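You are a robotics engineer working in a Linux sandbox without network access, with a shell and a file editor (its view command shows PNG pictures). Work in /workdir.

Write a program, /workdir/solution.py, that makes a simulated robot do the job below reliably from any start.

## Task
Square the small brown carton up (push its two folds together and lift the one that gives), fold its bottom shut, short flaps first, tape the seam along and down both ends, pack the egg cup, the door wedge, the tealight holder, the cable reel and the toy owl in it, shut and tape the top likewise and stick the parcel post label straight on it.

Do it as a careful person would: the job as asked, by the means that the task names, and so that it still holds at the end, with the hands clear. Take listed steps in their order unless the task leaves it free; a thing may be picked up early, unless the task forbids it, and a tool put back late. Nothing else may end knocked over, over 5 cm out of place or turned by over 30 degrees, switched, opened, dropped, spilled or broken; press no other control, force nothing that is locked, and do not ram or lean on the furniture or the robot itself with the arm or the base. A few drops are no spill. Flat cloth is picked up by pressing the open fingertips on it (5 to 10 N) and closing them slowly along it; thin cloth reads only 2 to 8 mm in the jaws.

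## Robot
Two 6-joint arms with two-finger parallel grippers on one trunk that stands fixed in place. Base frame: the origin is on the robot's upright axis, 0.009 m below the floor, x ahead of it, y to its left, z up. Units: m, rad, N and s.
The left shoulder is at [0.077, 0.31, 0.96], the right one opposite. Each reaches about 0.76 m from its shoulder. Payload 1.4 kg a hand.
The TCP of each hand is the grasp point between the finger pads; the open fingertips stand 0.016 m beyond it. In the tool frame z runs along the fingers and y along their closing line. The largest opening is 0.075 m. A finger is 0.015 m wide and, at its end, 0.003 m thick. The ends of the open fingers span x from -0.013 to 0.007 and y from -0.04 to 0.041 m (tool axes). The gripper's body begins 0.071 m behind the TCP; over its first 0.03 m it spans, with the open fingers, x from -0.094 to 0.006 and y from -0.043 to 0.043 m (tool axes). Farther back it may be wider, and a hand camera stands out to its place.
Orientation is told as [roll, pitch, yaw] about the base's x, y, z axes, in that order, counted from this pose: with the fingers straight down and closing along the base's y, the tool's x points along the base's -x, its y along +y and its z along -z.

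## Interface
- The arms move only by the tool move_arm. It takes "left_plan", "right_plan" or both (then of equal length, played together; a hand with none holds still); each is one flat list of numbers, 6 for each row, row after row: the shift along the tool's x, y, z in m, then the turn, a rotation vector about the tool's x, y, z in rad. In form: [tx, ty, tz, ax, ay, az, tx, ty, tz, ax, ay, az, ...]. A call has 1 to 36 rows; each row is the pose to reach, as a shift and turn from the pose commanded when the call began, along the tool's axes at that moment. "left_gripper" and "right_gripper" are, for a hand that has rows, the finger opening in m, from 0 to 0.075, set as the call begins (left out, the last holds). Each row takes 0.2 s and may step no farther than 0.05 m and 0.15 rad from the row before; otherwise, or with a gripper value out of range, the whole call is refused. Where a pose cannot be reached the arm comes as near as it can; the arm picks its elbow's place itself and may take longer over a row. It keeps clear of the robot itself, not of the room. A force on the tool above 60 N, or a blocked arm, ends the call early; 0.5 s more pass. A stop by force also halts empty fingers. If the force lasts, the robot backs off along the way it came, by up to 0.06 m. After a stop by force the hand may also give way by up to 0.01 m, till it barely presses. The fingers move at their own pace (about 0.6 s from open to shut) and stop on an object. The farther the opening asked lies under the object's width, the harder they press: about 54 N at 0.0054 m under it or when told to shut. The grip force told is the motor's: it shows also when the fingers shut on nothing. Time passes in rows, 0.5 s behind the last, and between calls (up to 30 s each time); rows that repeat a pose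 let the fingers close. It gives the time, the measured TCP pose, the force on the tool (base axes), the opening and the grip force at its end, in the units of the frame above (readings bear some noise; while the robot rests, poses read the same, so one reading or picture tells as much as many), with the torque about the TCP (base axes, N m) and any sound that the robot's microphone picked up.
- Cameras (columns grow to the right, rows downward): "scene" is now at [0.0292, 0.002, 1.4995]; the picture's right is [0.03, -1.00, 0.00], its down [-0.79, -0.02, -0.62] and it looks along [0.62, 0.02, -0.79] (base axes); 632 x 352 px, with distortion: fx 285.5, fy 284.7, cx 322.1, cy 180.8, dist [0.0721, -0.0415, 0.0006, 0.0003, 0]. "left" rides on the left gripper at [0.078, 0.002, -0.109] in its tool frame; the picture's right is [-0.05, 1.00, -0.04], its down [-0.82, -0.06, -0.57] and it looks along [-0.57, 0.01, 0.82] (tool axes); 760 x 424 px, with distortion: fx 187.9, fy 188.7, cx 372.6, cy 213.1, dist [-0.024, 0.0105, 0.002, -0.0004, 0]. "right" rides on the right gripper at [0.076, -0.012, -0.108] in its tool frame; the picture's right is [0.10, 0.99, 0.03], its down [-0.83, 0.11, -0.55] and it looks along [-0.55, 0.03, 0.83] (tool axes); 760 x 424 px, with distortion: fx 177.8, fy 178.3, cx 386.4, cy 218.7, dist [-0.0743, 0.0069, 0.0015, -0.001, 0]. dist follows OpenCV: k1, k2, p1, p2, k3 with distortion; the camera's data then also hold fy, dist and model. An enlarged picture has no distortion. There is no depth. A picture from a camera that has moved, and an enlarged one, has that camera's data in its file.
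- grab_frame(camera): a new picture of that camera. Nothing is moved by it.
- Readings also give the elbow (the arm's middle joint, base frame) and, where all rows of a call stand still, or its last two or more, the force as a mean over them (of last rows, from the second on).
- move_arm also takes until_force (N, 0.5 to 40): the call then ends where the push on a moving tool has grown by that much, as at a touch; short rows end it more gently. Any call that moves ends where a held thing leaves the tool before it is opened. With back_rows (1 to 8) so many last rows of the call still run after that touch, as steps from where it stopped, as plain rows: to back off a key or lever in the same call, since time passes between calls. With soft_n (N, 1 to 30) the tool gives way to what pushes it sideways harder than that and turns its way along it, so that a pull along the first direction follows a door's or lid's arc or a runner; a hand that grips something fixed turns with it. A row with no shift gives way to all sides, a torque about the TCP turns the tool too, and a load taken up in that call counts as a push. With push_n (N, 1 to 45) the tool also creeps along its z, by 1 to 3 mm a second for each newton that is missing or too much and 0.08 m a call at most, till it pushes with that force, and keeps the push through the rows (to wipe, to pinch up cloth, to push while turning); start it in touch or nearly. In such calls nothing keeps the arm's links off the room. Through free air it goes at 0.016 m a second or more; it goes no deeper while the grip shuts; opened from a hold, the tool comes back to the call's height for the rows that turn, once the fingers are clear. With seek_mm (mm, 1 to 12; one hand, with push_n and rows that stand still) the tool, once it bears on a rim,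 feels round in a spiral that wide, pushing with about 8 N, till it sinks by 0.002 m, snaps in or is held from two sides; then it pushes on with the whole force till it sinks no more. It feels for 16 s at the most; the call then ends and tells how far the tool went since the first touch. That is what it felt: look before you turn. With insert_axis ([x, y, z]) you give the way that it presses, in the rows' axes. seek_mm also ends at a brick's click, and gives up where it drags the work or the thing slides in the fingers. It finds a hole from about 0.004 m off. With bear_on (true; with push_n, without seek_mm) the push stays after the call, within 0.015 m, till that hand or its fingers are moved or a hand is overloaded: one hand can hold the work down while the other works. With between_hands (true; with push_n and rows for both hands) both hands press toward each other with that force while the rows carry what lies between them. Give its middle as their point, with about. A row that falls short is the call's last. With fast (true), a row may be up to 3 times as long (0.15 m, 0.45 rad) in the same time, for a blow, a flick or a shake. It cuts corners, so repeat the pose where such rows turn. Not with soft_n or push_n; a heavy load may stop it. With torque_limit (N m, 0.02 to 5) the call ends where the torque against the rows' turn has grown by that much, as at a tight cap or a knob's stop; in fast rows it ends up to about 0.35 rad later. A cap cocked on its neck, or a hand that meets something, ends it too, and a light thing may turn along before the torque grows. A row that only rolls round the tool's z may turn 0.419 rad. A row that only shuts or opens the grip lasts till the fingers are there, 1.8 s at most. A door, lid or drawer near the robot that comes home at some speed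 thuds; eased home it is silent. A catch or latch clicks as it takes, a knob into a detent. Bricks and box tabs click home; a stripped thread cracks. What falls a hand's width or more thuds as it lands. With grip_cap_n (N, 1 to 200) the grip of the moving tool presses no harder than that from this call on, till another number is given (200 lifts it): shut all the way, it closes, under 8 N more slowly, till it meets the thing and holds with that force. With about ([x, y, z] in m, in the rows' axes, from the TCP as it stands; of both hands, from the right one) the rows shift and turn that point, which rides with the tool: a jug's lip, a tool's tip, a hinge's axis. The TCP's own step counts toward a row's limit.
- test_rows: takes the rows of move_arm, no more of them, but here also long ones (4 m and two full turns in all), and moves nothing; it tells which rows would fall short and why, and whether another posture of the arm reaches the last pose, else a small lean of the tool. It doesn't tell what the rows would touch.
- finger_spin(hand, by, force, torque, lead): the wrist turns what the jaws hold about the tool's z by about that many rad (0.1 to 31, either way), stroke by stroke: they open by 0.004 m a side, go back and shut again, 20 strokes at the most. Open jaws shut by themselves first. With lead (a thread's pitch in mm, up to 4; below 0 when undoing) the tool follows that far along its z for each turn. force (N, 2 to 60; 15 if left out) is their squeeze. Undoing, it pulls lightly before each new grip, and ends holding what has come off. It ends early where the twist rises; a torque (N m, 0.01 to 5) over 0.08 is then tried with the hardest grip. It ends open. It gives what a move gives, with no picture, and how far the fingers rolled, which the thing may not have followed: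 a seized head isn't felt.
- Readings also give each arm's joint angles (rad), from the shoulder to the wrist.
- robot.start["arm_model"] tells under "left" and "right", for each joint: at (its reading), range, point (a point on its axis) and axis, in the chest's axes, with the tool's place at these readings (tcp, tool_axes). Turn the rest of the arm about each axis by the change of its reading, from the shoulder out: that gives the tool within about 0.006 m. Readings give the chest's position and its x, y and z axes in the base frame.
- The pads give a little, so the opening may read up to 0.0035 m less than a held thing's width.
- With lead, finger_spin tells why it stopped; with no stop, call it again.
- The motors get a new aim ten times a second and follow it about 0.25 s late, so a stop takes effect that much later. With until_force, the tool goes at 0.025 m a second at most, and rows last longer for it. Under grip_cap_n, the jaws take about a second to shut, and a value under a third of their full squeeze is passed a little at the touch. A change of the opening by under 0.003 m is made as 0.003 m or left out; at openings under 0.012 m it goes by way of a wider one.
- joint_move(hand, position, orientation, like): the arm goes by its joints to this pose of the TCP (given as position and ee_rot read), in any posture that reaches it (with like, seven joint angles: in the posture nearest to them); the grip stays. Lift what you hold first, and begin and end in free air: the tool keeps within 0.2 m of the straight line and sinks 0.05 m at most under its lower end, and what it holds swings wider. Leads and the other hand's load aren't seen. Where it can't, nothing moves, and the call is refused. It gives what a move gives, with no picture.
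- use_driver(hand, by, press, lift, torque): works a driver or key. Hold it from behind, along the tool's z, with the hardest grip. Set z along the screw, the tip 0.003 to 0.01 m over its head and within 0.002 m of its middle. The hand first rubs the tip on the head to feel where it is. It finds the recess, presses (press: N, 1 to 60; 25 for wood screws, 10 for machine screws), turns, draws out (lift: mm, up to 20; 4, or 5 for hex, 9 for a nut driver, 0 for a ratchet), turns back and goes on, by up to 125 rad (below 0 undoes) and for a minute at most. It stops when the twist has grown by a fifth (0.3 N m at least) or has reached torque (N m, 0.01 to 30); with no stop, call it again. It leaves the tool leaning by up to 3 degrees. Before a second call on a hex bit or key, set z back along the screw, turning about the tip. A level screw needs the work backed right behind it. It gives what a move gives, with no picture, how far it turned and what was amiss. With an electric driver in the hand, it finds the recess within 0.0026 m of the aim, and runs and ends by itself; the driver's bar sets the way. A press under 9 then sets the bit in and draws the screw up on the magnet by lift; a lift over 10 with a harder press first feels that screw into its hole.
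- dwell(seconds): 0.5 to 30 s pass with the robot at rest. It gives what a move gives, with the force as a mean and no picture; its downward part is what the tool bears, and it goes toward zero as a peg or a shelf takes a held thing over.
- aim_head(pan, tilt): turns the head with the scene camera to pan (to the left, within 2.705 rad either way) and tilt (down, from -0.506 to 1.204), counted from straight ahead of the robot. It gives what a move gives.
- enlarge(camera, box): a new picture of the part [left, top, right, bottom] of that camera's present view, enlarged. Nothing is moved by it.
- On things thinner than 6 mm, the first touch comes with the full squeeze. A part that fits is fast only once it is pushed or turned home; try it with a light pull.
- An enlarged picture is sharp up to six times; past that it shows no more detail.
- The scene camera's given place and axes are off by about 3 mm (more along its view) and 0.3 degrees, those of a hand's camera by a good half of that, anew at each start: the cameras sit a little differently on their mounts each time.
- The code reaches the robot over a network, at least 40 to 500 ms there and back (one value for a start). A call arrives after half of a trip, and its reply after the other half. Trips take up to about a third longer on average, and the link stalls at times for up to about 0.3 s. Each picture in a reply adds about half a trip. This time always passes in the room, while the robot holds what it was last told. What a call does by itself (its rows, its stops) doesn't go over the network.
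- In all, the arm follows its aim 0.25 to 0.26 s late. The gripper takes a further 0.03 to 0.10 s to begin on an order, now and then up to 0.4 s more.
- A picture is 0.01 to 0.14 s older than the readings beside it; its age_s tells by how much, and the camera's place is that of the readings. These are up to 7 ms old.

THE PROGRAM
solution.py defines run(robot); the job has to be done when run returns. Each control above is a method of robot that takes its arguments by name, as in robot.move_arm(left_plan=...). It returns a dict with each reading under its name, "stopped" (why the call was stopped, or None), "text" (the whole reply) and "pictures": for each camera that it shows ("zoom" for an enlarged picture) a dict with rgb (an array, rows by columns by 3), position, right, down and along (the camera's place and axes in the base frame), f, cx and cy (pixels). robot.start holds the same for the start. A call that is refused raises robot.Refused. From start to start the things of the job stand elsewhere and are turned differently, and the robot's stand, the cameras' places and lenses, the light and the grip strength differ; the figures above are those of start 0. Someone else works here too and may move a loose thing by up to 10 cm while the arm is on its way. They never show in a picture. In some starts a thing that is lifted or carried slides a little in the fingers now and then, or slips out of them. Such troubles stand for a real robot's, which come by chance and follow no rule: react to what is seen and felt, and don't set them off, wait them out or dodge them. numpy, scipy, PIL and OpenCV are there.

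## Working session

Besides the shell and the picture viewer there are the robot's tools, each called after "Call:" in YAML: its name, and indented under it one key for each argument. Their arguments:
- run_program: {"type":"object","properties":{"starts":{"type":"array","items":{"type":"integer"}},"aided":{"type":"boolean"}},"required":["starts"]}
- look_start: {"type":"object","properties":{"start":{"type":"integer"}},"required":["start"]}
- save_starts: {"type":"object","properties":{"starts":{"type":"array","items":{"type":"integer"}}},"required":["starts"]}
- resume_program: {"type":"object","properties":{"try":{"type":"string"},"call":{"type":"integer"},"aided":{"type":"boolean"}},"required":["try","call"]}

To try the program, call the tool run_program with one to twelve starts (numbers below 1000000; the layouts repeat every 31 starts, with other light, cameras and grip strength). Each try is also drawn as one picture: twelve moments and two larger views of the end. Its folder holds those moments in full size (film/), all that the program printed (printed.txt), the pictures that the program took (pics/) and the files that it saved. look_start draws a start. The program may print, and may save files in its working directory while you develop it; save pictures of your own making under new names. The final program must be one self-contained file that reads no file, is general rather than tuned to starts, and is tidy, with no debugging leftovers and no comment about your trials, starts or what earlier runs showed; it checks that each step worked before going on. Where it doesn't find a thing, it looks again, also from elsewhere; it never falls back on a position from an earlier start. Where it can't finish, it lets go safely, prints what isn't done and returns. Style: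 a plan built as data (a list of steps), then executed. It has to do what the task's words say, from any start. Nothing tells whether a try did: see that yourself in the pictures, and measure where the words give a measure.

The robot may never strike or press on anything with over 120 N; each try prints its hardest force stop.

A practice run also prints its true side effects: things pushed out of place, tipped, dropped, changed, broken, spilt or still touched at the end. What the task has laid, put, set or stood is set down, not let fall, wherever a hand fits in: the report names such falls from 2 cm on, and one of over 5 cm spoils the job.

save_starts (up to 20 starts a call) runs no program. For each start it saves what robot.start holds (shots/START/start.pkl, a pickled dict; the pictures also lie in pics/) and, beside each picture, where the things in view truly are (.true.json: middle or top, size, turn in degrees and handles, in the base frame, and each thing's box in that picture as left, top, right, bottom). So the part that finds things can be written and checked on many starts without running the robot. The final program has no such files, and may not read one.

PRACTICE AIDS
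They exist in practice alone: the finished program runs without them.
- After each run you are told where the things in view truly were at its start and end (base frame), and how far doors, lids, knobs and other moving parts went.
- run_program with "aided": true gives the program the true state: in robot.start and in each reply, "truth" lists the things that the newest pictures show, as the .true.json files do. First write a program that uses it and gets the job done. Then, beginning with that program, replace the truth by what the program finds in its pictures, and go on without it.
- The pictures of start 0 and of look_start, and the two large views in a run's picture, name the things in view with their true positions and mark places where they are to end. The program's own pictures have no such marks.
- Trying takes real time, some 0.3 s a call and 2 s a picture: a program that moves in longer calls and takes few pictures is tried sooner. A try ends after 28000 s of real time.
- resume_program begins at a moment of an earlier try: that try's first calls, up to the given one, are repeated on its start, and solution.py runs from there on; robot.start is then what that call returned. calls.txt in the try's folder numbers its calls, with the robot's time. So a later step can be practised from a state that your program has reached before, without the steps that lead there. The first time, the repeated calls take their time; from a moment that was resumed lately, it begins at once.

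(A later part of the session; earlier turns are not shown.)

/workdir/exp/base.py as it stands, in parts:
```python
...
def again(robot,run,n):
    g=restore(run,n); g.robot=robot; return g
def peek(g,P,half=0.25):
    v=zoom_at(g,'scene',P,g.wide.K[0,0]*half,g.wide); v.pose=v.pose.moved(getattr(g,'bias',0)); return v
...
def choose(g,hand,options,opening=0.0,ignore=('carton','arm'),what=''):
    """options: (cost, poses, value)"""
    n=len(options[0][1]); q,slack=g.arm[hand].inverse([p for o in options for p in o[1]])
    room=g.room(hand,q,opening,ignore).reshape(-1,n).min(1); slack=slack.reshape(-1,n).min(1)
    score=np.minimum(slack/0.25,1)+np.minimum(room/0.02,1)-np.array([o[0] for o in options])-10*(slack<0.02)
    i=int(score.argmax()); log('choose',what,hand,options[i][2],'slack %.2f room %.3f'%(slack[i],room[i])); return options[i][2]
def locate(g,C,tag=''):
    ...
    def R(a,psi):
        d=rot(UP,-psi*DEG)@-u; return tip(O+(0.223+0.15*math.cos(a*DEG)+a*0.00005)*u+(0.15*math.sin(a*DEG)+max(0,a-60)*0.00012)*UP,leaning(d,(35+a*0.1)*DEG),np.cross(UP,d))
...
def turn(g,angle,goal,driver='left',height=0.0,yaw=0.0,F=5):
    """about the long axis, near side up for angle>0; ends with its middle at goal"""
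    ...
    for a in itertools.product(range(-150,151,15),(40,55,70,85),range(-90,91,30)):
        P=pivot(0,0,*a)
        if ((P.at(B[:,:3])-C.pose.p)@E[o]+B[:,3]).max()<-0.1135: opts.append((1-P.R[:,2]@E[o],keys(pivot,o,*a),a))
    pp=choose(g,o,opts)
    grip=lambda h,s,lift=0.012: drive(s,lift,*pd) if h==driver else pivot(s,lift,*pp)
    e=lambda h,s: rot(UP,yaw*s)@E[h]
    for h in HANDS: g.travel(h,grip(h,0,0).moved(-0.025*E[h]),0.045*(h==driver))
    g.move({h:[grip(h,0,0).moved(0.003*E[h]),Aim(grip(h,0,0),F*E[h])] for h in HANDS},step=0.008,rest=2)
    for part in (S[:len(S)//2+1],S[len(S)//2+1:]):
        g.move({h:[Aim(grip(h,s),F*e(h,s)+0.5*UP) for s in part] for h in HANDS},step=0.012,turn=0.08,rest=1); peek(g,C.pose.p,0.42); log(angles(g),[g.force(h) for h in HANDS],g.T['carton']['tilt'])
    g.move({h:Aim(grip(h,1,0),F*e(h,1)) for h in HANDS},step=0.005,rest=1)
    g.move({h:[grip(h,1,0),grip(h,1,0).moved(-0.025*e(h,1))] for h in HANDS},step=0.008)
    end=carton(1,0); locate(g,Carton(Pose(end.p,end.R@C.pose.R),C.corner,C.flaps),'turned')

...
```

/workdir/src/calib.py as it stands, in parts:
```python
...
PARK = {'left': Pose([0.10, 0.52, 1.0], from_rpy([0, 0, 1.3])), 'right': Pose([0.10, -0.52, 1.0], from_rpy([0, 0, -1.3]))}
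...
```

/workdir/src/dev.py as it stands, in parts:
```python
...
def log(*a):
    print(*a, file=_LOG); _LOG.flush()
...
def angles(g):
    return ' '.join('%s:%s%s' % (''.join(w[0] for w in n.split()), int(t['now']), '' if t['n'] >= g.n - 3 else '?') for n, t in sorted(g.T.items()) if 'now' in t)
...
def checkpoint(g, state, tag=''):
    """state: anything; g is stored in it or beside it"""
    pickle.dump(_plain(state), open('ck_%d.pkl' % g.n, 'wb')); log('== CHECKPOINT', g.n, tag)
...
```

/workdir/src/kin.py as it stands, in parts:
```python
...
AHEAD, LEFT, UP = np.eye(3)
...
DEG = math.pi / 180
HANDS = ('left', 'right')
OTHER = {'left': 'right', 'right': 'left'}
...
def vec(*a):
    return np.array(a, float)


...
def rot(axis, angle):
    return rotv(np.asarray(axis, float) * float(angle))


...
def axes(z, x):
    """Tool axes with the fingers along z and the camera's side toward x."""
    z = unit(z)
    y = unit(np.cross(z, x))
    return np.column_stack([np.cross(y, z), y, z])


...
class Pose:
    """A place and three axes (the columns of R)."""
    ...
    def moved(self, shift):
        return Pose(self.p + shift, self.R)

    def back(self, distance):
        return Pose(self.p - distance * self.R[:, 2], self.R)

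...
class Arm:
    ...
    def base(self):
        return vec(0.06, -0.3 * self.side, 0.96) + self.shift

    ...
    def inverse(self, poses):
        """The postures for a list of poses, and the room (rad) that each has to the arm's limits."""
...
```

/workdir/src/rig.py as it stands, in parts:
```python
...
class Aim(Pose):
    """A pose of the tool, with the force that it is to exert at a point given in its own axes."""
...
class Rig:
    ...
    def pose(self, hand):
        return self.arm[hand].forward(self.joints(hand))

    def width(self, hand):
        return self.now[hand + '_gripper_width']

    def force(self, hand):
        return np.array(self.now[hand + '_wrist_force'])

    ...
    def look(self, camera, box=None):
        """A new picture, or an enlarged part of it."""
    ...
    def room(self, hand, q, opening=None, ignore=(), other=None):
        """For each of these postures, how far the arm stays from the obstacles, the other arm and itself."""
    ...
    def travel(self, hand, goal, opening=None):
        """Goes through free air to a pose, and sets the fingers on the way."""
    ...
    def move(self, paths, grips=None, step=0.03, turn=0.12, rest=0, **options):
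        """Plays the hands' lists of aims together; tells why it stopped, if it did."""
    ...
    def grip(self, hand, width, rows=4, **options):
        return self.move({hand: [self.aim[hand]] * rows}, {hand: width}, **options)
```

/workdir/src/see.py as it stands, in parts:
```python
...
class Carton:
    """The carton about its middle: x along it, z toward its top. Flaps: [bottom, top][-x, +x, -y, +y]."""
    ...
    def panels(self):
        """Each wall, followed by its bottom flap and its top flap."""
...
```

```bash
cd /workdir && cat src/see.py src/calib.py src/tools.py; cat lg zs build.py; tail -40 runs/021_start6/log.txt; ls runs/021_start6 runs/021_start6/film runs/021_start6/pics
```

```text
from rig import *  # LOCAL

# ---------------------------------------------------------------- the carton and how it is seen


class Carton:
    """The carton about its middle: x along it, z toward its top. Flaps: [bottom, top][-x, +x, -y, +y]."""
    LENGTH, WIDTH, HEIGHT, FLAP, BOARD = 0.22, 0.15, 0.101, 0.0757, 0.0035

    def __init__(self, pose, corner=2 * DEG, flaps=None):
        self.pose, self.corner = pose, corner
        self.flaps = np.zeros((2, 4)) if flaps is None else np.array(flaps, float)

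    def panels(self):
        """Each wall, followed by its bottom flap and its top flap."""
        along = vec(self.LENGTH / 2, 0, 0)
        across = self.WIDTH / 2 * vec(-math.cos(self.corner), math.sin(self.corner), 0)
        boxes = []
        for i, (middle, span) in enumerate(((-along, -across), (along, across), (-across, along), (across, -along))):
            x = unit(span)
            out = np.cross(x, UP)
            wall = self.pose * Pose(middle + out * self.BOARD / 2, np.column_stack([x, -out, UP]))
            rim = self.HEIGHT / 2 - (self.BOARD if i < 2 else 0)
            boxes.append(Box(wall, (norm(span), self.BOARD / 2, rim)))
            for end, angle in zip((-1, 1), self.flaps[:, i]):
                flap = wall * Pose(end * rim * UP, rot(AHEAD, -end * angle)) * Pose(end * self.FLAP / 2 * UP)
                boxes.append(Box(flap, (norm(span) - 0.003, self.BOARD / 2, self.FLAP / 2)))
        return boxes


def ray_depths(eye, rays, boxes):
    """How far along each ray it meets the first of these boxes."""
    nearest = np.full(len(rays), np.inf)
    for box in boxes:
        start, d = box.pose.local(eye), rays @ box.pose.R + 1e-12
        a, b = (-box.half - start) / d, (box.half - start) / d
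        enter, leave = np.minimum(a, b).max(1), np.maximum(a, b).min(1)
        nearest = np.where((enter < leave) & (enter > 0), np.minimum(nearest, enter), nearest)
    return nearest


def hidden(view, points):
    """Which points the robot's arms hide in this picture."""
    middles, radii = view.arms
    d, m = points - view.pose.p, middles - view.pose.p
    along = unit(d) @ m.T
    return ((norm(m) ** 2 - along ** 2 < (radii + 0.004) ** 2) & (along > 0) & (along < norm(d)[:, None])
            & (norm(m) > radii + 0.04)).any(1)


def sample(image, pixels):
    pixels = np.asarray(pixels, np.float32)
    flat = pixels.reshape(len(pixels), -1, 2)
    values = cv2.remap(image, flat[..., 0], flat[..., 1], cv2.INTER_LINEAR, borderMode=cv2.BORDER_REPLICATE)
    return values.reshape(pixels.shape[:-1] + image.shape[2:])


def table_colour(view, level):
    points = np.array([(x, y, level) for x in np.arange(0.36, 0.9, 0.015) for y in np.arange(-0.65, 0.4, 0.015)])
    points = points[view.shows(points) & ~hidden(view, points)]
    colours = sample(view.rgb, view.project(points)) + 1.0 if len(points) > 20 else view.rgb[::8, ::8].reshape(-1, 3) + 1.0
    tint = colours[:, 0] / colours[:, 2]
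    return np.median(colours[np.abs(tint - np.percentile(tint, 25)) < 0.08], 0)


def warmth(view, level):
    """A picture that is bright on cardboard and about zero on the table and all that is grey."""
    if not hasattr(view, 'warm'):
        grey = table_colour(view, level)
        rgb = cv2.GaussianBlur(view.rgb.astype(np.float32), (0, 0), 0.7)
        view.warm = rgb[..., 0] - np.float32(grey[0] / grey[2]) * rgb[..., 2]
    return view.warm


def outline(view, boxes, spacing=0.008):
    """Points of the boxes' silhouette: each one's box, its place on that box and the outward way in the picture."""
    owners, places, tangents, outward = [], [], [], []
    for k, box in enumerate(boxes):
        eye = box.pose.local(view.pose.p)
        for axis, si, sj in itertools.product((0, 2), (-1, 1), (-1, 1)):
            i, j = (axis + 1) % 3, (axis + 2) % 3
            if (si * eye[i] > box.half[i]) != (sj * eye[j] > box.half[j]):
                n = max(2, int(2 * box.half[axis] / spacing))
                edge = np.zeros((n, 3))
                edge[:, axis], edge[:, i], edge[:, j] = (np.arange(n) * 2 + 1) / n - 1, si, sj
                owners += [k] * n
                places.append(edge * box.half)
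                tangents += [box.pose.R[:, axis]] * n
                outward += [si * box.pose.R[:, i] + sj * box.pose.R[:, j]] * n
    owners, places = np.array(owners), np.vstack(places)
    points = on_boxes(boxes, owners, places)
    pixels = view.project(points)
    normals = unit(view.project(points + 1e-4 * np.array(tangents)) - pixels) @ [[0, 1], [-1, 0]]
    normals *= np.sign(((view.project(points + 1e-4 * np.array(outward)) - pixels) * normals).sum(1))[:, None]
    keep = view.shows(points) & ~hidden(view, points)
    for gap in (0.3, 2, 5):
        keep &= np.isinf(ray_depths(view.pose.p, view.rays(pixels + gap * normals), boxes))
    return owners[keep], places[keep], normals[keep]


def on_boxes(boxes, owners, places):
    R, p = np.array([b.pose.R for b in boxes]), np.array([b.pose.p for b in boxes])
    return np.einsum('nij,nj->ni', R[owners], places) + p[owners]


def match_outline(view, image, boxes, reach):
    """Seeks, within this many pixels of the silhouette, where the picture falls off to the background."""
    owners, places, normals = outline(view, boxes)
    if not len(owners):
        return owners, places, normals, normals, 0
    pixels = view.project(on_boxes(boxes, owners, places))
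    half = int(np.clip(reach / 4, 2, 6))
    steps = np.arange(-int(reach) - half - 1, int(reach) + half + 2)
    profiles = sample(image, pixels[:, None] + steps[:, None] * normals[:, None])
    level = max(np.percentile(profiles[:, :half], 60), 8.0)
    profiles = np.clip(profiles / level, -0.15, 1.4)
    kernel = np.r_[np.ones(half), 0, -np.ones(half)].astype(np.float32) / half
    fall = cv2.filter2D(profiles, -1, kernel[None])[:, half:-half]
    steps = steps[half:-half]
    best = (fall * (1 - 0.4 * (steps / reach) ** 2))[:, 1:-1].argmax(1) + 1
    a, b, c = (fall[np.arange(len(fall)), best + k] for k in (-1, 0, 1))
    shift = steps[best] + np.clip((c - a) / (2 * (b - np.minimum(a, c)) + 1e-6), -0.5, 0.5)
    good = (b > 0.3) & (b >= a) & (b >= c)
    return owners[good], places[good], normals[good], (pixels + shift[:, None] * normals)[good], len(good)


def misfit(view, boxes, match):
    owners, places, normals, pixels, _ = match
    return ((view.project(on_boxes(boxes, owners, places)) - pixels) * normals).sum(1)


def fit_outline(views, level, model, spreads, reaches):
    """Varies model(x), which gives boxes and may set the views' poses, till it fits the pictures' cardboard.

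    Gives x and the share of the silhouette that fits. Reaches are in rad."""
    x = np.zeros(len(spreads))
    for reach in reaches:
        boxes = model(x * spreads)
        matches = [match_outline(v, warmth(v, level), boxes, max(3.0, reach * v.K[0, 0])) for v in views]

        def residuals(x):
            boxes = model(x * spreads)
            return np.concatenate([misfit(v, boxes, m) / v.K[0, 0] for v, m in zip(views, matches)]) / (reach / 6)

        for _ in range(3):
            r = residuals(x)
            J = np.column_stack([(residuals(x + 1e-3 * e) - r) / 1e-3 for e in np.eye(len(x))])
            dx = np.zeros(len(x))
            for _ in range(4):
                w = 0.25 / (1 + (r + J @ dx) ** 2)
                dx = -np.linalg.solve(J.T @ (w[:, None] * J) + np.eye(len(x)), J.T @ (w * r) + x)
            x = x + dx
    return x * spreads, (np.abs(residuals(x)) < 2).sum() / max(1, sum(m[-1] for m in matches))
from see import *  # LOCAL

# ---------------------------------------------------------------- where the hands truly are

PARK = {'left': Pose([0.10, 0.52, 1.0], from_rpy([0, 0, 1.3])), 'right': Pose([0.10, -0.52, 1.0], from_rpy([0, 0, -1.3]))}


def flat_carton(x, y, level, yaw):
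    u = heading(yaw)
    return Carton(Pose([x, y, level + 0.0061], np.column_stack([u, -UP, np.cross(UP, u)])))


def viewing_postures(rig, hand, carton, count):
    """Postures, as unlike as can be, in which the hand's camera sees most of the flat carton's rim from near by."""
    arm, view = rig.arm[hand], View(rig.robot.start['pictures'][hand])
    mount = Pose(rig.robot.start[hand + '_position'], from_rpy(rig.robot.start[hand + '_ee_rot'])).inv() * view.pose
    rim = carton.pose.at([(u, 0, v) for u in np.linspace(-.185, .185, 7) for v in (-.125, .125)] +
                         [(u, 0, v) for u in (-.185, .185) for v in (-.09, -.03, .03, .09)])
    postures = np.random.default_rng(0).uniform([-1.2, -.5, .8, -1.2, -1.2, -1.8], [1.2, 1.1, 2.6, 1.3, 1.2, 1.8], (12000, 6))
    tips = arm.chain(postures)[0] - carton.pose.p
    postures = postures[(norm(tips) < 0.42) & (tips[:, 2] > 0.1)][:2500]
    good = []
    for q in postures[rig.room(hand, postures, ignore=['arm']) > 0.055]:
        view.pose, view.arms = arm.forward(q) * mount, rig.balls(hand, q)
        away = view.pose.p - carton.pose.p
        if norm(away) < 0.5 and unit(away)[2] > 0.55:
            good.append(((view.shows(rim, 15) & ~hidden(view, rim)).mean() - norm(away), q))
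    good = np.array([q for _, q in sorted(good, key=lambda g: -g[0])[:60]])
    if len(good) < count:
        raise Failed('the %s hand finds no place to look at the carton from' % hand)
    picked = [0]
    while len(picked) < count:
        picked.append(norm((good[:, None] - good[picked]) * [2, 2, 2, 1, 1, .7]).min(1).argmax())
    return sorted(good[picked], key=lambda q: q[5])


def fit_arm(hand, views, carton, level):
    """The joint offsets, shift and camera mount with which all these pictures show the carton where it is."""
    arm, boxes = Arm(hand), carton.panels()

    def model(x):
        arm.shift = x[6:9]
        for view in views:
            view.pose = arm.forward(view.q + x[:6]) * Pose(x[9:12], rotv(x[12:])) * view.mount
            view.arms = arm.balls(view.q + x[:6], view.opening)
        return boxes

    spreads = vec(.008, .01, .012, .04, .025, .04, .012, .008, .01, .002, .002, .002, .003, .003, .003)
    return fit_outline(views, level, model, spreads, (0.2, 0.14, 0.08, 0.05, 0.03, 0.02, 0.015))


def calibrate(rig, hand, carton, level):
    views = []
    for q in viewing_postures(rig, hand, carton, 6):
        rig.travel(hand, rig.arm[hand].forward(q))
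        rig.call('dwell', seconds=0.5)
        views.append(rig.look(hand))
        views[-1].q, views[-1].opening = rig.read_joints(hand), rig.width(hand)
    x, share = fit_arm(hand, views, carton, level)
    log('calib', hand, np.round(x[:6] / DEG, 1), np.round(x[6:12] * 1000, 1), share)  # DEV
    if share < 0.6:
        raise Failed('the %s hand does not find the carton where the head saw it' % hand)
    rig.offset[hand], rig.arm[hand].shift, rig.lens[hand] = x[:6], x[6:9], Pose(x[9:12], rotv(x[12:]))
    rig.aim[hand] = Aim(rig.pose(hand))
    rig.travel(hand, PARK[hand])
"""offline helpers"""
import sys, json, glob, pickle, os, time
sys.path.insert(0,'/workdir/src')
from rig import *
from PIL import Image
np.set_printoptions(precision=4,suppress=True,linewidth=170)
Pose.__repr__ = lambda s: '[%.4f %.4f %.4f | %.1f %.1f %.1f]' % (*s.p, *np.degrees(to_rpy(s.R)))
ARM={h:Arm(h) for h in HANDS}
def load(f):
    f=sorted(glob.glob(f))[0] if '*' in f else f
    d=json.load(open(f[:-4]+'.json')); d['rgb']=np.array(Image.open(f).convert('RGB'))
    v=View(d); v.file=f
    return v
def ortho(v,frame,x0,x1,y0,y1,res,grid=None):
    xs=np.arange(x0,x1,res); ys=np.arange(y1,y0,-res)
    X,Y=np.meshgrid(xs,ys)
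    uv=v.project(frame.at(np.stack([X,Y,0*X],-1))).astype(np.float32)
    im=cv2.remap(v.rgb,uv[...,0],uv[...,1],cv2.INTER_CUBIC)
    if grid:
        o=im.copy()
        for x in np.arange(np.ceil(x0/grid),x1/grid):
            c=int(round((x*grid-x0)/res)); cv2.line(o,(c,0),(c,im.shape[0]),(255,255,255),1); cv2.putText(im,'%d'%round(x*grid*1000),(c+1,10),0,0.33,(255,255,0))
        for y in np.arange(np.ceil(y0/grid),y1/grid):
            c=int(round((y1-y*grid)/res)); cv2.line(o,(0,c),(im.shape[1],c),(255,255,255),1); cv2.putText(im,'%d'%round(y*grid*1000),(1,c-1),0,0.33,(255,255,0))
        im=(0.8*im+0.2*o).astype(np.uint8)
    return im
def save(im,f='/workdir/tmp/a.png'): Image.fromarray(im).save(f)
def sheet(ims,cols,f='/workdir/tmp/a.png',scale=1):
    ims=[cv2.resize(i,None,fx=scale,fy=scale,interpolation=cv2.INTER_AREA) if scale!=1 else i for i in ims]
    h=max(i.shape[0] for i in ims); w=max(i.shape[1] for i in ims)
    W=np.zeros((h*((len(ims)+cols-1)//cols),w*min(cols,len(ims)),3),np.uint8)
    for k,i in enumerate(ims): W[k//cols*h:k//cols*h+i.shape[0],k%cols*w:k%cols*w+i.shape[1]]=i if i.ndim==3 else i[...,None]
    save(W,f)
def rundir(run): return sorted(glob.glob('/workdir/runs/%s*'%run if 'start' not in run else '/workdir/runs/'+run))[0]
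def recs(run):
    out=[]
    with open(rundir(run)+'/rec.pkl','rb') as f:
        while True:
            try: out.append(pickle.load(f))
            except EOFError: return out
def short(n): return n.replace('small brown carton ', '').replace('small brown ', '')
def views(run):
    """all pictures of a run, with .n (call), .cam, .now (readings), .T (truth so far)"""
    fs=[f for f in sorted(glob.glob(rundir(run)+'/pics/*.png'),key=lambda f:int(os.path.basename(f).split('_')[0])) if not os.path.basename(f).startswith('000')]
    rs=recs(run); k=sum(r['name'] in('grab_frame','enlarge') for r in rs)
    out=[];now=None;T={}
    metas=[(f,json.load(open(f[:-4]+'.json'))) for f in fs]; i=0
    for r in rs:
        if 'left_position' in r: now=r
        for t in r.get('truth',[]): T[short(t['name'])]=dict(t,n=r['n'])
        if r['name'] in('grab_frame','enlarge'):
            c=list(r['cams'].values())[0]
            j=next((j for j in range(i,len(metas)) if abs(metas[j][1]['f']-c['f'])<.01 and abs(metas[j][1]['cx']-c['cx'])<.01 and np.allclose(metas[j][1]['position'],c['position'],atol=1e-5)),None)
            if j is None: continue
            i=j+1
            v=load(metas[j][0]); v.n=r['n']; v.cam=r['args']['camera']; v.now=now; v.T=dict(T); v.zoom=r['name']=='enlarge'
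            if v.cam in HANDS and now:
                v.mount=P(now,v.cam).inv()*v.pose; v.q=ARM[v.cam].joints(now[v.cam+'_joint angles']); v.pose=ARM[v.cam].forward(v.q+r['offset'][v.cam])*v.mount
            if now: v.arms=arms_of(now,r['offset'])
            out.append(v)
    return out
def P(r,h): return Pose(r[h+'_position'],from_rpy(r[h+'_ee_rot']))
def start(n): return pickle.load(open(f'/workdir/shots/{n}/start.pkl','rb'))
def truth(n):
    T={}
    for f in glob.glob(f'/workdir/shots/{n}/pics/*.true.json'):
        for t in json.load(open(f))['things']: T[short(t['name'])]=t
    return T
from see import *
def arms_of(now,off=None):
    b=[ARM[h].balls(ARM[h].joints(now[h+'_joint angles'])+(0 if off is None else off[h]),now[h+'_gripper_width']) for h in HANDS]
    return np.vstack([x[0] for x in b]),np.concatenate([x[1] for x in b])
def draw(v,boxes,im=None,col=(255,0,0)):
    im=v.rgb.copy() if im is None else im
    o,p,n=outline(v,boxes,0.004)
    if len(o):
      for u in v.project(on_boxes(boxes,o,p)): cv2.circle(im,(int(round(u[0])),int(round(u[1]))),0,col,-1)
    return im
#!/bin/bash
# lg [run] : the log without plain calls
d=$(ls -d runs/${1:-}* | tail -1); echo $d; grep -v '^#[0-9]* [a-z_]* t=\|^     [lr] ' $d/log.txt | cut -c1-${2:-260}
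#!/usr/bin/env python3
"""zs run cols width [first last]: sheet of the run's pictures (zooms only unless ALL=1)"""
import sys,os; sys.path.insert(0,'/workdir/src')
from tools import *
a=sys.argv; run=a[1] if a[1]!='-' else os.path.basename(sorted(glob.glob('runs/*'))[-1])
vs=[v for v in views(run) if (v.zoom or os.environ.get('ALL')) and (len(a)<5 or int(a[4])<=v.n<=int(a[5]))]
w=int(a[3]); ims=[]
for v in vs:
    im=cv2.resize(v.rgb,(w,w*v.h//v.w),interpolation=cv2.INTER_AREA); cv2.putText(im,str(v.n),(2,12),0,.45,(255,255,0)); ims.append(im)
sheet(ims,int(a[2])); print(len(ims))
#!/usr/bin/env python3
"""usage: build.py part1 part2 ... -> solution.py (parts from src/ or a path); lines with '# LOCAL' are dropped"""
import sys,os
out=[]
for n in sys.argv[1:]:
    p=n if os.path.exists(n) and n.endswith('.py') else f'src/{n}.py'
    out.append(''.join(l for l in open(p) if '# LOCAL' not in l).strip('\n')+'\n')
open('solution.py','w').write('\n\n'.join(out))
compile(open('solution.py').read(),'solution.py','exec')
#87 move_arm t=298.9 
     l [0.4186 -0.0566 0.7580 | -39.8 0.5 38.2] F[-0.6, 2.9, 6.0] w0.0000
     r [0.4113 -0.3113 0.9119 | 44.3 -0.5 -12.2] F[-1.1, 0.2, -0.4] w0.0091
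>> (90, 0) bbf:0 btf:0 bw:87 fbf:0 ftf:0 lbf:1 ltf:0 lw:92 rbf:0? rtf:0? rw:2? [-0.0114  0.0005  0.2245  0.1552  0.2821] [-2.9 -0.2]
#88 move_arm t=300.8 
     r [0.4081 -0.3826 0.9136 | 44.2 -0.4 -12.6] F[-1.5, 0.0, 0.1] w0.0091
>> free bbf:0 btf:0 bw:87 fbf:0 ftf:0 lbf:1 ltf:0 lw:92 rbf:0? rtf:0? rw:2? [-0.0116  0.0004  0.2959  0.1569  0.3451] [-2.8  0.1]
#89 move_arm t=301.9 
     l [0.4150 -0.0403 0.7826 | -39.5 0.1 37.9] F[0.2, -0.6, -1.1] w0.0000
#90 enlarge t=None {'camera': 'scene', 'box': [208, 116, 455, 254]}
locate  [ 0.4267 -0.1882  0.8239] yaw -85.5 corner 92.6 [ 1.  1. -0.  1. -0.  1. -1.  0.] 0.91 | front [ 0.427  -0.1917  0.7472] [0.428, -0.192, 0.747] -85.0 bbf:0 btf:0 bw:87 fbf:0 ftf:0 lbf:1 ltf:0 lw:92 rbf:0 rtf:0 rw:92
== CHECKPOINT 90 squared
choose  left (-60, 35, 35) slack 0.34 room 0.030
choose  right (60, 70, 0) slack 0.31 room 0.033
#91 move_arm t=310.6 {'left_gripper': 0.045}
     l [0.4098 -0.0326 0.8515 | 72.1 -24.5 -136.0] F[0.5, 0.3, 0.9] w0.0447
#92 move_arm t=313.9 {'right_gripper': 0.0}
     r [0.4300 -0.3438 0.8405 | 2.1 -69.4 57.7] F[1.0, -1.4, -1.2] w0.0000
#93 move_arm t=316.3 
     l [0.4097 -0.0577 0.8524 | 72.4 -24.1 -136.5] F[-0.8, 5.3, 0.9] w0.0447
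     r [0.4287 -0.3178 0.8431 | 0.8 -69.9 58.9] F[0.6, -4.6, -1.1] w0.0000
#94 move_arm t=319.8 
     l [0.4239 -0.0797 0.9484 | 33.3 -55.1 -115.7] F[-1.1, 0.4, -0.6] w0.0447
     r [0.4339 -0.2985 0.9160 | 13.1 -71.7 49.2] F[-0.1, -0.1, -2.0] w0.0000
#95 enlarge t=None {'camera': 'scene', 'box': [208, 114, 454, 251]}
bbf:0 btf:0 bw:103 fbf:0 ftf:0 lbf:1 ltf:0 lw:76 rbf:0 rtf:0 rw:76 [array([-1.1,  0.4, -0.6]), array([-0.1, -0.1, -2. ])] 0
#96 move_arm t=323.4 
     l [0.4408 -0.0783 0.9193 | -45.3 -52.3 -52.8] F[-3.3, 1.1, 1.5] w0.0447
     r [0.4474 -0.2986 0.9018 | 3.6 -73.8 58.6] F[0.3, -0.1, 2.1] w0.0000
#97 enlarge t=None {'camera': 'scene', 'box': [208, 114, 454, 251]}
bbf:0 btf:0 bw:106 fbf:0? ftf:0 lbf:1 ltf:0 lw:74 rbf:0 rtf:0 rw:74 [array([-3.3,  1.1,  1.5]), array([ 0.3, -0.1,  2.1])] 0
#98 move_arm t=325.1 
     l [0.4419 -0.0810 0.9174 | -46.3 -53.2 -52.2] F[-0.1, -0.8, 4.1] w0.0445
     r [0.4525 -0.3007 0.8991 | -3.8 -75.4 66.1] F[-0.4, -2.5, 6.0] w0.0000
#99 move_arm t=327.1 
     l [0.4422 -0.0482 0.8999 | -46.7 -50.7 -50.9] F[3.1, -2.9, 3.2] w0.0445
     r [0.4514 -0.3369 0.8756 | -0.3 -70.7 60.5] F[-0.5, 1.7, -0.2] w0.0000
#100 enlarge t=None {'camera': 'scene', 'box': [208, 104, 455, 241]}
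locate turned [ 0.4312 -0.2023  0.8718] yaw -79.2 corner 102.0 [ 1.  1. -0.  1.  2.  1. -1. -1.] 0.22 | front [ 0.3603 -0.2317  0.8718] [0.408, -0.11, 0.747] -79.0 bbf:0 btf:0 bw:119 fbf:0? ftf:0 lbf:1 ltf:0 lw:60 rbf:0 rtf:0 rw:60
== CHECKPOINT 100 turned
runs/021_start6:
calls.txt
ck_100.pkl
ck_90.pkl
film
film.png
log.txt
pics
printed.txt
rec.pkl
solution.py

runs/021_start6/film:
00_111s.png
01_118s.png
02_132s.png
03_140s.png
04_148s.png
05_165s.png
06_174s.png
07_222s.png
08_264s.png
09_295s.png
10_327s.png
11_327s.png

runs/021_start6/pics:
091_zoom.json
091_zoom.png
097_scene.json
097_scene.png
120_zoom.json
120_zoom.png
126_zoom.json
126_zoom.png
128_zoom.json
128_zoom.png
132_zoom.json
132_zoom.png
```

```bash
cd /workdir && ./zs 021 2 632 88 101
```

```text
4
```

View /workdir/tmp/a.png

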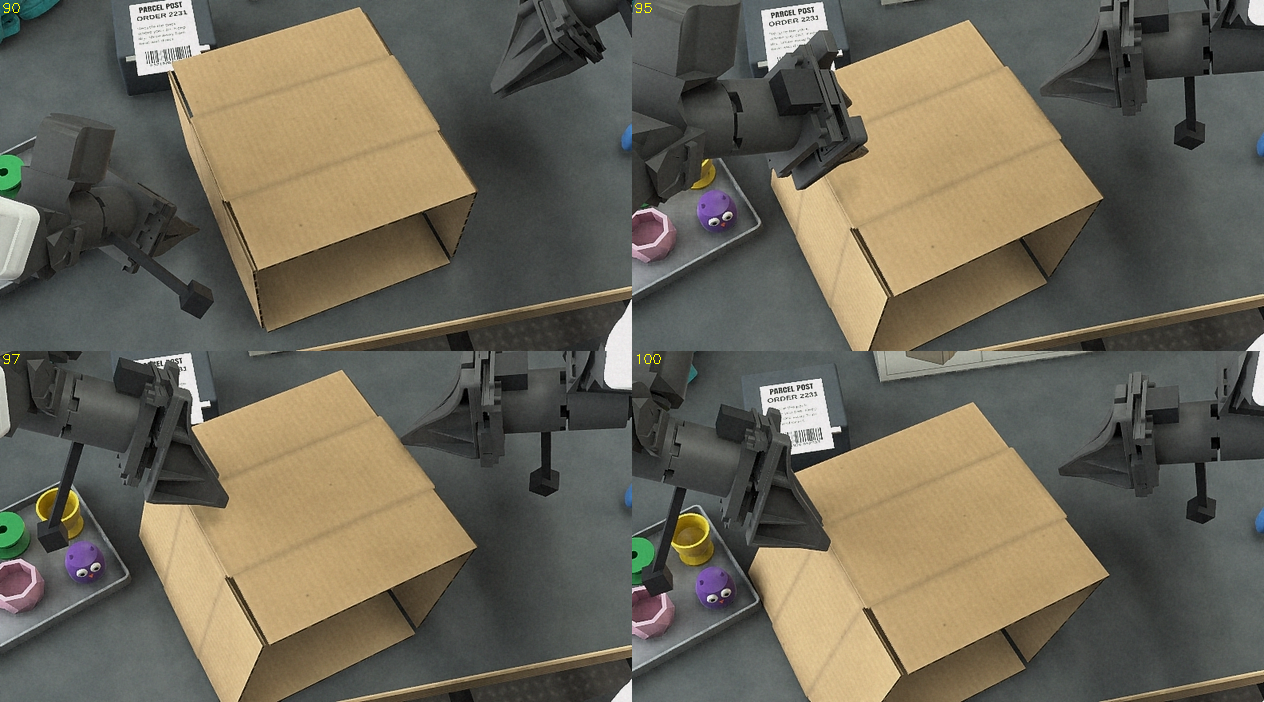

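View /workdir/start0/pics/000_scene.png

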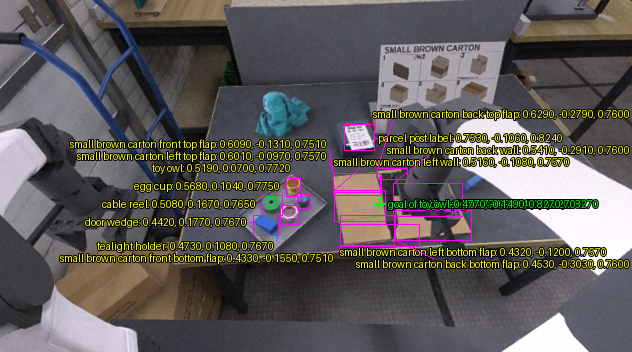

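```bash
cd /workdir && python3 - <<'E'
import re
s=open('exp/base.py').read()
s=s.replace("""    for part in (S[:len(S)//2+1],S[len(S)//2+1:]):
        g.move({h:[Aim(grip(h,s),F*e(h,s)+0.5*UP) for s in part] for h in HANDS},step=0.012,turn=0.08,rest=1); peek(g,C.pose.p,0.42); log(angles(g),[g.force(h) for h in HANDS],g.T['carton']['tilt'])""",
"""    g.look('left'); g.look('right')
    for part in S[:,None]:
        g.move({h:[Aim(grip(h,s),F*e(h,s)+0.5*UP) for s in part] for h in HANDS},step=0.012,turn=0.08,rest=1); peek(g,C.pose.p,0.42); log(angles(g),[g.force(h) for h in HANDS],g.T['carton']['tilt'],g.T['carton']['centre'],[g.pose(h).p-g.aim[h].p for h in HANDS])""")
open('exp/base.py','w').write(s)
E
cat > exp/e7.py <<'E'
def run(robot):
    g=again(robot,'021',90)
    turn(g,90*DEG,g.C.pose.p+vec(0,0.0,0),height=0.02); checkpoint(g,g,'turned')
E
./build.py kin rig see calib dev exp/base.py exp/e7.py
```

```text
(no output)
```

Call:
resume_program:
  try: "021_start6"
  call: 90
  aided: true

```text
start 6: the program ran to its end; ended at 336 s after 26 calls; force stops 0; side effects: order box left top is still touched; picture: runs/022_start6/film.png
truly, at the start (base frame, m): small brown carton middle [0.425, -0.142, 0.747], turned -108.0 degrees; egg cup middle [0.553, 0.073, 0.771], turned -117.0 degrees; small brown carton inside top [0.382, -0.128, 0.823], turned -108.0 degrees; door wedge middle [0.495, 0.215, 0.765], turned -164.0 degrees; tealight holder middle [0.479, 0.135, 0.765], turned 154.0 degrees; cable reel middle [0.552, 0.139, 0.762], turned 97.0 degrees; toy owl middle [0.485, 0.058, 0.77], turned -80.0 degrees; parcel post label middle [0.663, -0.077, 0.82], turned -96.0 degrees; small brown carton left bottom flap middle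 [0.354, -0.083, 0.753], turned to 0.0 degrees (shut 90.0, open 0.0); small brown carton front bottom flap middle [0.34, -0.115, 0.747], turned to 0.0 degrees (shut 90.0, open 0.0); small brown carton left wall middle [0.435, -0.108, 0.753], turned to 2.0 degrees (shut 90.0, open 0.0); small brown carton back bottom flap middle [0.295, -0.258, 0.756], turned to 0.0 degrees (shut 90.0, open 0.0); small brown carton back wall middle [0.379, -0.285, 0.756], turned to 178.0 degrees (shut 90.0, open 0.0); small brown carton right bottom flap middle [0.288, -0.292, 0.749], turned to -0.0 degrees (shut 90.0, open 0.0); small brown carton left top flap middle [0.516, -0.134, 0.753], turned to 0.0 degrees (shut 90.0, open 0.0); small brown carton front top flap middle [0.509, -0.168, 0.747], turned to 0.0 degrees (shut 90.0, open 0.0)
truly, at the end (base frame, m): small brown carton middle [0.417, -0.104, 0.747], turned -81.0 degrees; egg cup middle [0.555, 0.075, 0.771], turned -117.0 degrees; door wedge middle [0.497, 0.217, 0.765], turned -164.0 degrees; tealight holder middle [0.481, 0.137, 0.765], turned 154.0 degrees; cable reel middle [0.554, 0.142, 0.762], turned 97.0 degrees; toy owl middle [0.487, 0.06, 0.77], turned -80.0 degrees; parcel post label middle [0.663, -0.077, 0.82], turned -96.0 degrees; small brown carton left wall middle [0.406, -0.032, 0.814], turned to 58.9 degrees (shut 90.0, open 0.0); small brown carton left top flap middle [0.49, -0.019, 0.814], turned to 0.1 degrees (shut 90.0, open 0.0); small brown carton right wall middle [0.44, -0.253, 0.812], turned to 58.9 degrees (shut 90.0, open 0.0); small brown carton left bottom flap middle [0.322, -0.046, 0.813], turned to 1.3 degrees (shut 90.0, open 0.0); small brown carton right bottom flap middle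 [0.356, -0.266, 0.812], turned to -0.0 degrees (shut 90.0, open 0.0); small brown carton right top flap middle [0.524, -0.24, 0.812], turned to -0.0 degrees (shut 90.0, open 0.0); small brown carton back wall middle [0.429, -0.181, 0.879], turned to 121.1 degrees (shut 90.0, open 0.0); small brown carton back top flap middle [0.517, -0.167, 0.879], turned to 0.0 degrees (shut 90.0, open 0.0); small brown carton front top flap middle [0.505, -0.091, 0.747], turned to 0.0 degrees (shut 90.0, open 0.0)
truly, parts that move: small brown carton left bottom flap turns from 90 (shut) to 0 (open) degrees: 0 at the start, 0 to 1.4 on the way, 1.3 at the end; small brown carton front bottom flap turns from 90 (shut) to 0 (open) degrees: 0 at the start, 0 to 0.1 on the way, 0.1 at the end; small brown carton left wall turns from 90 (shut) to 0 (open) degrees: 2 at the start, 2 to 135 on the way, 58.9 at the end; small brown carton back bottom flap turns from 90 (shut) to 0 (open) degrees: 0 at the start, 0 to 0 on the way, 0 at the end; small brown carton back wall turns from 90 (shut) to 0 (open) degrees: 178 at the start, 45 to 178 on the way, 121.1 at the end; small brown carton right bottom flap turns from 90 (shut) to 0 (open) degrees: -0 at the start, -0 to -0 on the way, -0 at the end; small brown carton left top flap turns from 90 (shut) to 0 (open) degrees: 0 at the start, 0 to 0.1 on the way, 0.1 at the end; small brown carton front top flap turns from 90 (shut) to 0 (open) degrees: 0 at the start, 0 to 0 on the way, 0 at the end
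```

```bash
cd /workdir && ./lg; ALL=1 ./zs - 3 420
```

```text
runs/022_start6
choose  left (-60, 35, 35) slack 0.34 room 0.030
choose  right (60, 70, 0) slack 0.31 room 0.033
bbf:0 btf:0? bw:91 fbf:0? ftf:0? lbf:1 ltf:0 lw:88 rbf:0 rtf:0 rw:88 [array([ 0. ,  4.8, -1.5]), array([ 0.8, -5.7, -0.9])] 2 [0.427, -0.189, 0.751] [array([ 0.0013,  0.0017, -0.0052]), array([-0.0012, -0.0004, -0.0053])]
bbf:0 btf:0? bw:104 fbf:0? ftf:0? lbf:1 ltf:0 lw:75 rbf:0 rtf:0 rw:75 [array([-0.6,  4.3, -1.1]), array([ 1.5, -4.6, -1.1])] 8 [0.424, -0.181, 0.763] [array([-0.0039, -0.0039, -0.0003]), array([-0.0009, -0.0007, -0.0039])]
bbf:0 btf:0? bw:124 fbf:0? ftf:0? lbf:1 ltf:0 lw:55 rbf:0 rtf:0 rw:55 [array([-0.5,  1.1, -0.2]), array([ 1.2, -1.6, -1.1])] 20 [0.425, -0.161, 0.783] [array([-0.0059, -0.0199,  0.0115]), array([-0.0083,  0.011 , -0.0044])]
bbf:0 btf:0 bw:106 fbf:0? ftf:0? lbf:1 ltf:0 lw:73 rbf:0 rtf:0 rw:73 [array([ 0. ,  0.2, -1.7]), array([-0.2, -0.5, -1.8])] 0 [0.418, -0.129, 0.747] [array([-0.0058, -0.0226,  0.0136]), array([-0.0099,  0.0173, -0.0037])]
bbf:0 btf:0 bw:106 fbf:0? ftf:0? lbf:1? ltf:0 lw:73 rbf:0 rtf:0 rw:73 [array([-1.9,  0.7, -0.8]), array([-0.7,  0.2,  0.1])] 0 [0.418, -0.129, 0.747] [array([-0.0038, -0.0222,  0.0238]), array([-0.0104,  0.0178, -0.0036])]
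bbf:0 btf:0 bw:106 fbf:0? ftf:0? lbf:1? ltf:0 lw:73 rbf:0 rtf:0 rw:73 [array([-1.2,  0.8, -0.2]), array([-0.2, -0.4, -1. ])] 0 [0.418, -0.129, 0.747] [array([-0.0032, -0.0206,  0.0219]), array([-0.0093,  0.0169, -0.001 ])]
bbf:0 btf:0 bw:106 fbf:0? ftf:0? lbf:1? ltf:0 lw:73 rbf:0 rtf:0 rw:73 [array([-1.4,  0.6, -0.9]), array([ 0.9, -0.2, -0.7])] 0 [0.418, -0.129, 0.747] [array([-0.0019, -0.0197,  0.0177]), array([-0.0081,  0.0167,  0.0049])]
bbf:0 btf:0 bw:106 fbf:0? ftf:0? lbf:1? ltf:0 lw:73 rbf:0 rtf:0 rw:73 [array([-2.1,  0.8, -0.5]), array([0.2, 0.5, 1.2])] 0 [0.418, -0.129, 0.747] [array([-0.0034, -0.0196,  0.0167]), array([-0.0068,  0.0156,  0.0086])]
bbf:0 btf:0 bw:109 fbf:0? ftf:0? lbf:1? ltf:0 lw:70 rbf:0 rtf:0 rw:70 [array([-3.7,  1.5,  0.9]), array([ 0.2, -2.1,  2.3])] 0 [0.418, -0.129, 0.747] [array([-0.0013, -0.0214,  0.0258]), array([-0.0024,  0.0158,  0.0148])]
locate turned [ 0.436  -0.1937  0.8719] yaw -81.2 corner 103.5 [-1.  1. -0.  1.  2.  1. -1. -0.] 0.21 | front [ 0.3649 -0.2224  0.872 ] [0.417, -0.104, 0.747] -81.0 bbf:0 btf:0 bw:121 fbf:0? ftf:0? lbf:1 ltf:0 lw:58 rbf:0 rtf:0 rw:58
== CHECKPOINT 116 turned
12
```

View /workdir/tmp/a.png

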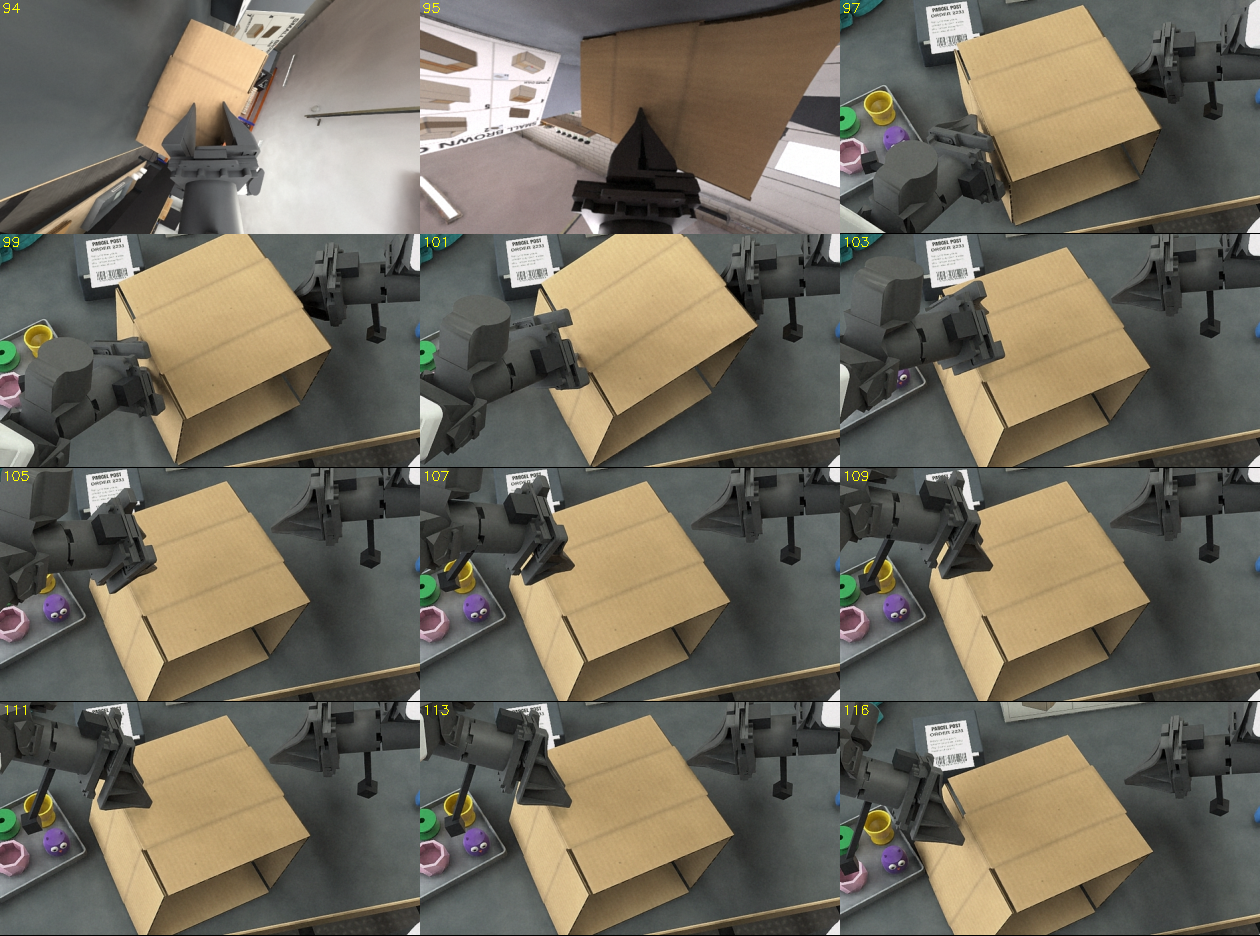

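```bash
cd /workdir
cat >> exp/base.py <<'E'
def state(g,tag=''):
    c=g.T['carton']; log('>>',tag,angles(g),c['centre'],c['yaw'],c['tilt'],*[g.force(h) for h in HANDS])
def stand(g,goal):
    C=g.C; u,v=C.pose.R[:,0],C.pose.R[:,2]; H0=C.pose.p-0.0505*v+0.0768*UP; E=vec(*goal[:2],g.zt)-0.0785*v
    def hand(H,b,psi,side):
        f=-v*math.cos(b*DEG)+UP*math.sin(b*DEG); z=-f*math.cos(psi*DEG)+u*math.sin(psi*DEG)
        return Pose(H+0.055*f,axes(z,side*u))
    def arc(th): return E+rot(-u,th*DEG)@(-0.1767*v+0.1553*UP)
    def keys(b0,b1,b2,psi,side):
        P=hand(H0,b0,psi,side)
        return [P.moved(-0.05*v-0.055*math.sin(b0*DEG)*UP*0.5),P,hand(arc(45),(b0+b1)/2,psi,side),hand(arc(58)+0.012*UP,b1,psi,side),hand(arc(75),(b1+b2)/2,psi,side),hand(arc(90),b2,psi,side),hand(arc(90),b2,psi,side).back(0.05)]
    best=None
    for h in HANDS:
        o=[(b0/100+(90-b1)/150+(90-b2)/150+abs(psi)/200,keys(b0,b1,b2,psi,side),(b0,b1,b2,psi,side)) for b0 in (0,12,25) for b1 in (60,70,80) for b2 in (45,60,75) for psi in range(-50,51,10) for side in (1,-1) if psi*side<=20]
        p=choose(g,h,o,0.04); K=keys(*p); q,s=g.arm[h].inverse(K); sc=min(s.min()/0.25,1)+min(g.room(h,q,0.04,('carton','arm')).min()/0.02,1)
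        if best is None or sc>best[0]: best=(sc,h,p)
    _,h,p=best; K=keys(*p)
    g.travel(OTHER[h],PARK[OTHER[h]]); g.travel(h,K[0],0.05); g.move({h:K[0].moved(0.05*v)},step=0.015,rest=1); peek(g,C.pose.p,0.42)
    g.move({h:[K[1]]*6},{h:0},grip_cap_n=25); peek(g,C.pose.p,0.42); state(g,g.width(h))
    g.move({h:[K[2].moved(((K[1].p-K[2].p)@v)*v*0.6),K[3]]},step=0.015,turn=0.08,rest=3); peek(g,C.pose.p,0.5); state(g)
    b1,b2=p[1:3]
    g.move({h:[hand(arc(t)-0.002*UP,b1+(b2-b1)*(t-58)/32,*p[3:]) for t in (62,68,75,82,90)]},step=0.01,rest=2); peek(g,C.pose.p,0.5); state(g)
    g.grip(h,0.06); g.move({h:K[-1]},step=0.015); peek(g,C.pose.p,0.5); state(g)
    g.C=Carton(Pose(vec(*goal[:2],g.zt+0.126),rot(-u,90*DEG)@C.pose.R),C.corner); g.obstacles['carton']=g.C.panels()
    g.travel(h,PARK[h]); locate(g,g.C)
E
cat > exp/e7.py <<'E'
def run(robot):
    g=again(robot,'021',90)
    stand(g,g.C.pose.p); checkpoint(g,g,'stood')
E
./build.py kin rig see calib dev exp/base.py exp/e7.py
```

```text
(no output)
```

Call:
resume_program:
  try: "021_start6"
  call: 90
  aided: true

```text
start 6: the program ran to its end; ended at 343 s after 16 calls; force stops 0; side effects: none; picture: runs/023_start6/film.png
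truly, at the start (base frame, m): small brown carton middle [0.425, -0.142, 0.747], turned -108.0 degrees; egg cup middle [0.553, 0.073, 0.771], turned -117.0 degrees; small brown carton inside top [0.382, -0.128, 0.823], turned -108.0 degrees; door wedge middle [0.495, 0.215, 0.765], turned -164.0 degrees; tealight holder middle [0.479, 0.135, 0.765], turned 154.0 degrees; cable reel middle [0.552, 0.139, 0.762], turned 97.0 degrees; toy owl middle [0.485, 0.058, 0.77], turned -80.0 degrees; parcel post label middle [0.663, -0.077, 0.82], turned -96.0 degrees; small brown carton left bottom flap middle [0.354, -0.083, 0.753], turned to 0.0 degrees (shut 90.0, open 0.0); small brown carton front bottom flap middle [0.34, -0.115, 0.747], turned to 0.0 degrees (shut 90.0, open 0.0); small brown carton left wall middle [0.435, -0.108, 0.753], turned to 2.0 degrees (shut 90.0, open 0.0); small brown carton back bottom flap middle [0.295, -0.258, 0.756], turned to 0.0 degrees (shut 90.0, open 0.0); small brown carton back wall middle [0.379, -0.285, 0.756], turned to 178.0 degrees (shut 90.0, open 0.0); small brown carton right bottom flap middle [0.288, -0.292, 0.749], turned to -0.0 degrees (shut 90.0, open 0.0); small brown carton left top flap middle [0.516, -0.134, 0.753], turned to 0.0 degrees (shut 90.0, open 0.0); small brown carton front top flap middle [0.509, -0.168, 0.747], turned to 0.0 degrees (shut 90.0, open 0.0)
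truly, at the end (base frame, m): small brown carton middle [0.328, -0.183, 0.871], turned -86.0 degrees; egg cup middle [0.555, 0.074, 0.771], turned -117.0 degrees; small brown carton inside top [0.404, -0.177, 0.916], turned -86.0 degrees; door wedge middle [0.497, 0.215, 0.765], turned -164.0 degrees; tealight holder middle [0.481, 0.135, 0.765], turned 155.0 degrees; cable reel middle [0.554, 0.14, 0.762], turned 97.0 degrees; toy owl middle [0.488, 0.058, 0.77], turned -80.0 degrees; parcel post label middle [0.663, -0.077, 0.82], turned -96.0 degrees; blue tape gun middle [0.342, -0.709, 0.774], turned -115.0 degrees; small brown carton right bottom flap middle [0.413, -0.289, 0.956], turned to 0.0 degrees (shut 90.0, open 0.0); small brown carton right wall middle [0.413, -0.289, 0.871], turned to 89.7 degrees (shut 90.0, open 0.0); small brown carton front bottom flap middle [0.328, -0.183, 0.96], turned to 0.1 degrees (shut 90.0, open 0.0); small brown carton right top flap middle [0.413, -0.289, 0.786], turned to 0.0 degrees (shut 90.0, open 0.0)
truly, parts that move: small brown carton left bottom flap turns from 90 (shut) to 0 (open) degrees: 0 at the start, -0.8 to 1.4 on the way, -0.8 at the end; small brown carton front bottom flap turns from 90 (shut) to 0 (open) degrees: 0 at the start, 0 to 0.1 on the way, 0.1 at the end; small brown carton left wall turns from 90 (shut) to 0 (open) degrees: 2 at the start, 2 to 92.4 on the way, 89.7 at the end; small brown carton back bottom flap turns from 90 (shut) to 0 (open) degrees: 0 at the start, -3.6 to 30.9 on the way, 11.8 at the end; small brown carton back wall turns from 90 (shut) to 0 (open) degrees: 178 at the start, 87.6 to 178 on the way, 90.3 at the end; small brown carton right bottom flap turns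 from 90 (shut) to 0 (open) degrees: -0 at the start, -0 to -0 on the way, 0 at the end; small brown carton left top flap turns from 90 (shut) to 0 (open) degrees: 0 at the start, 0 to 0 on the way, -0 at the end; small brown carton front top flap turns from 90 (shut) to 0 (open) degrees: 0 at the start, 0 to 0 on the way, 0 at the end
```

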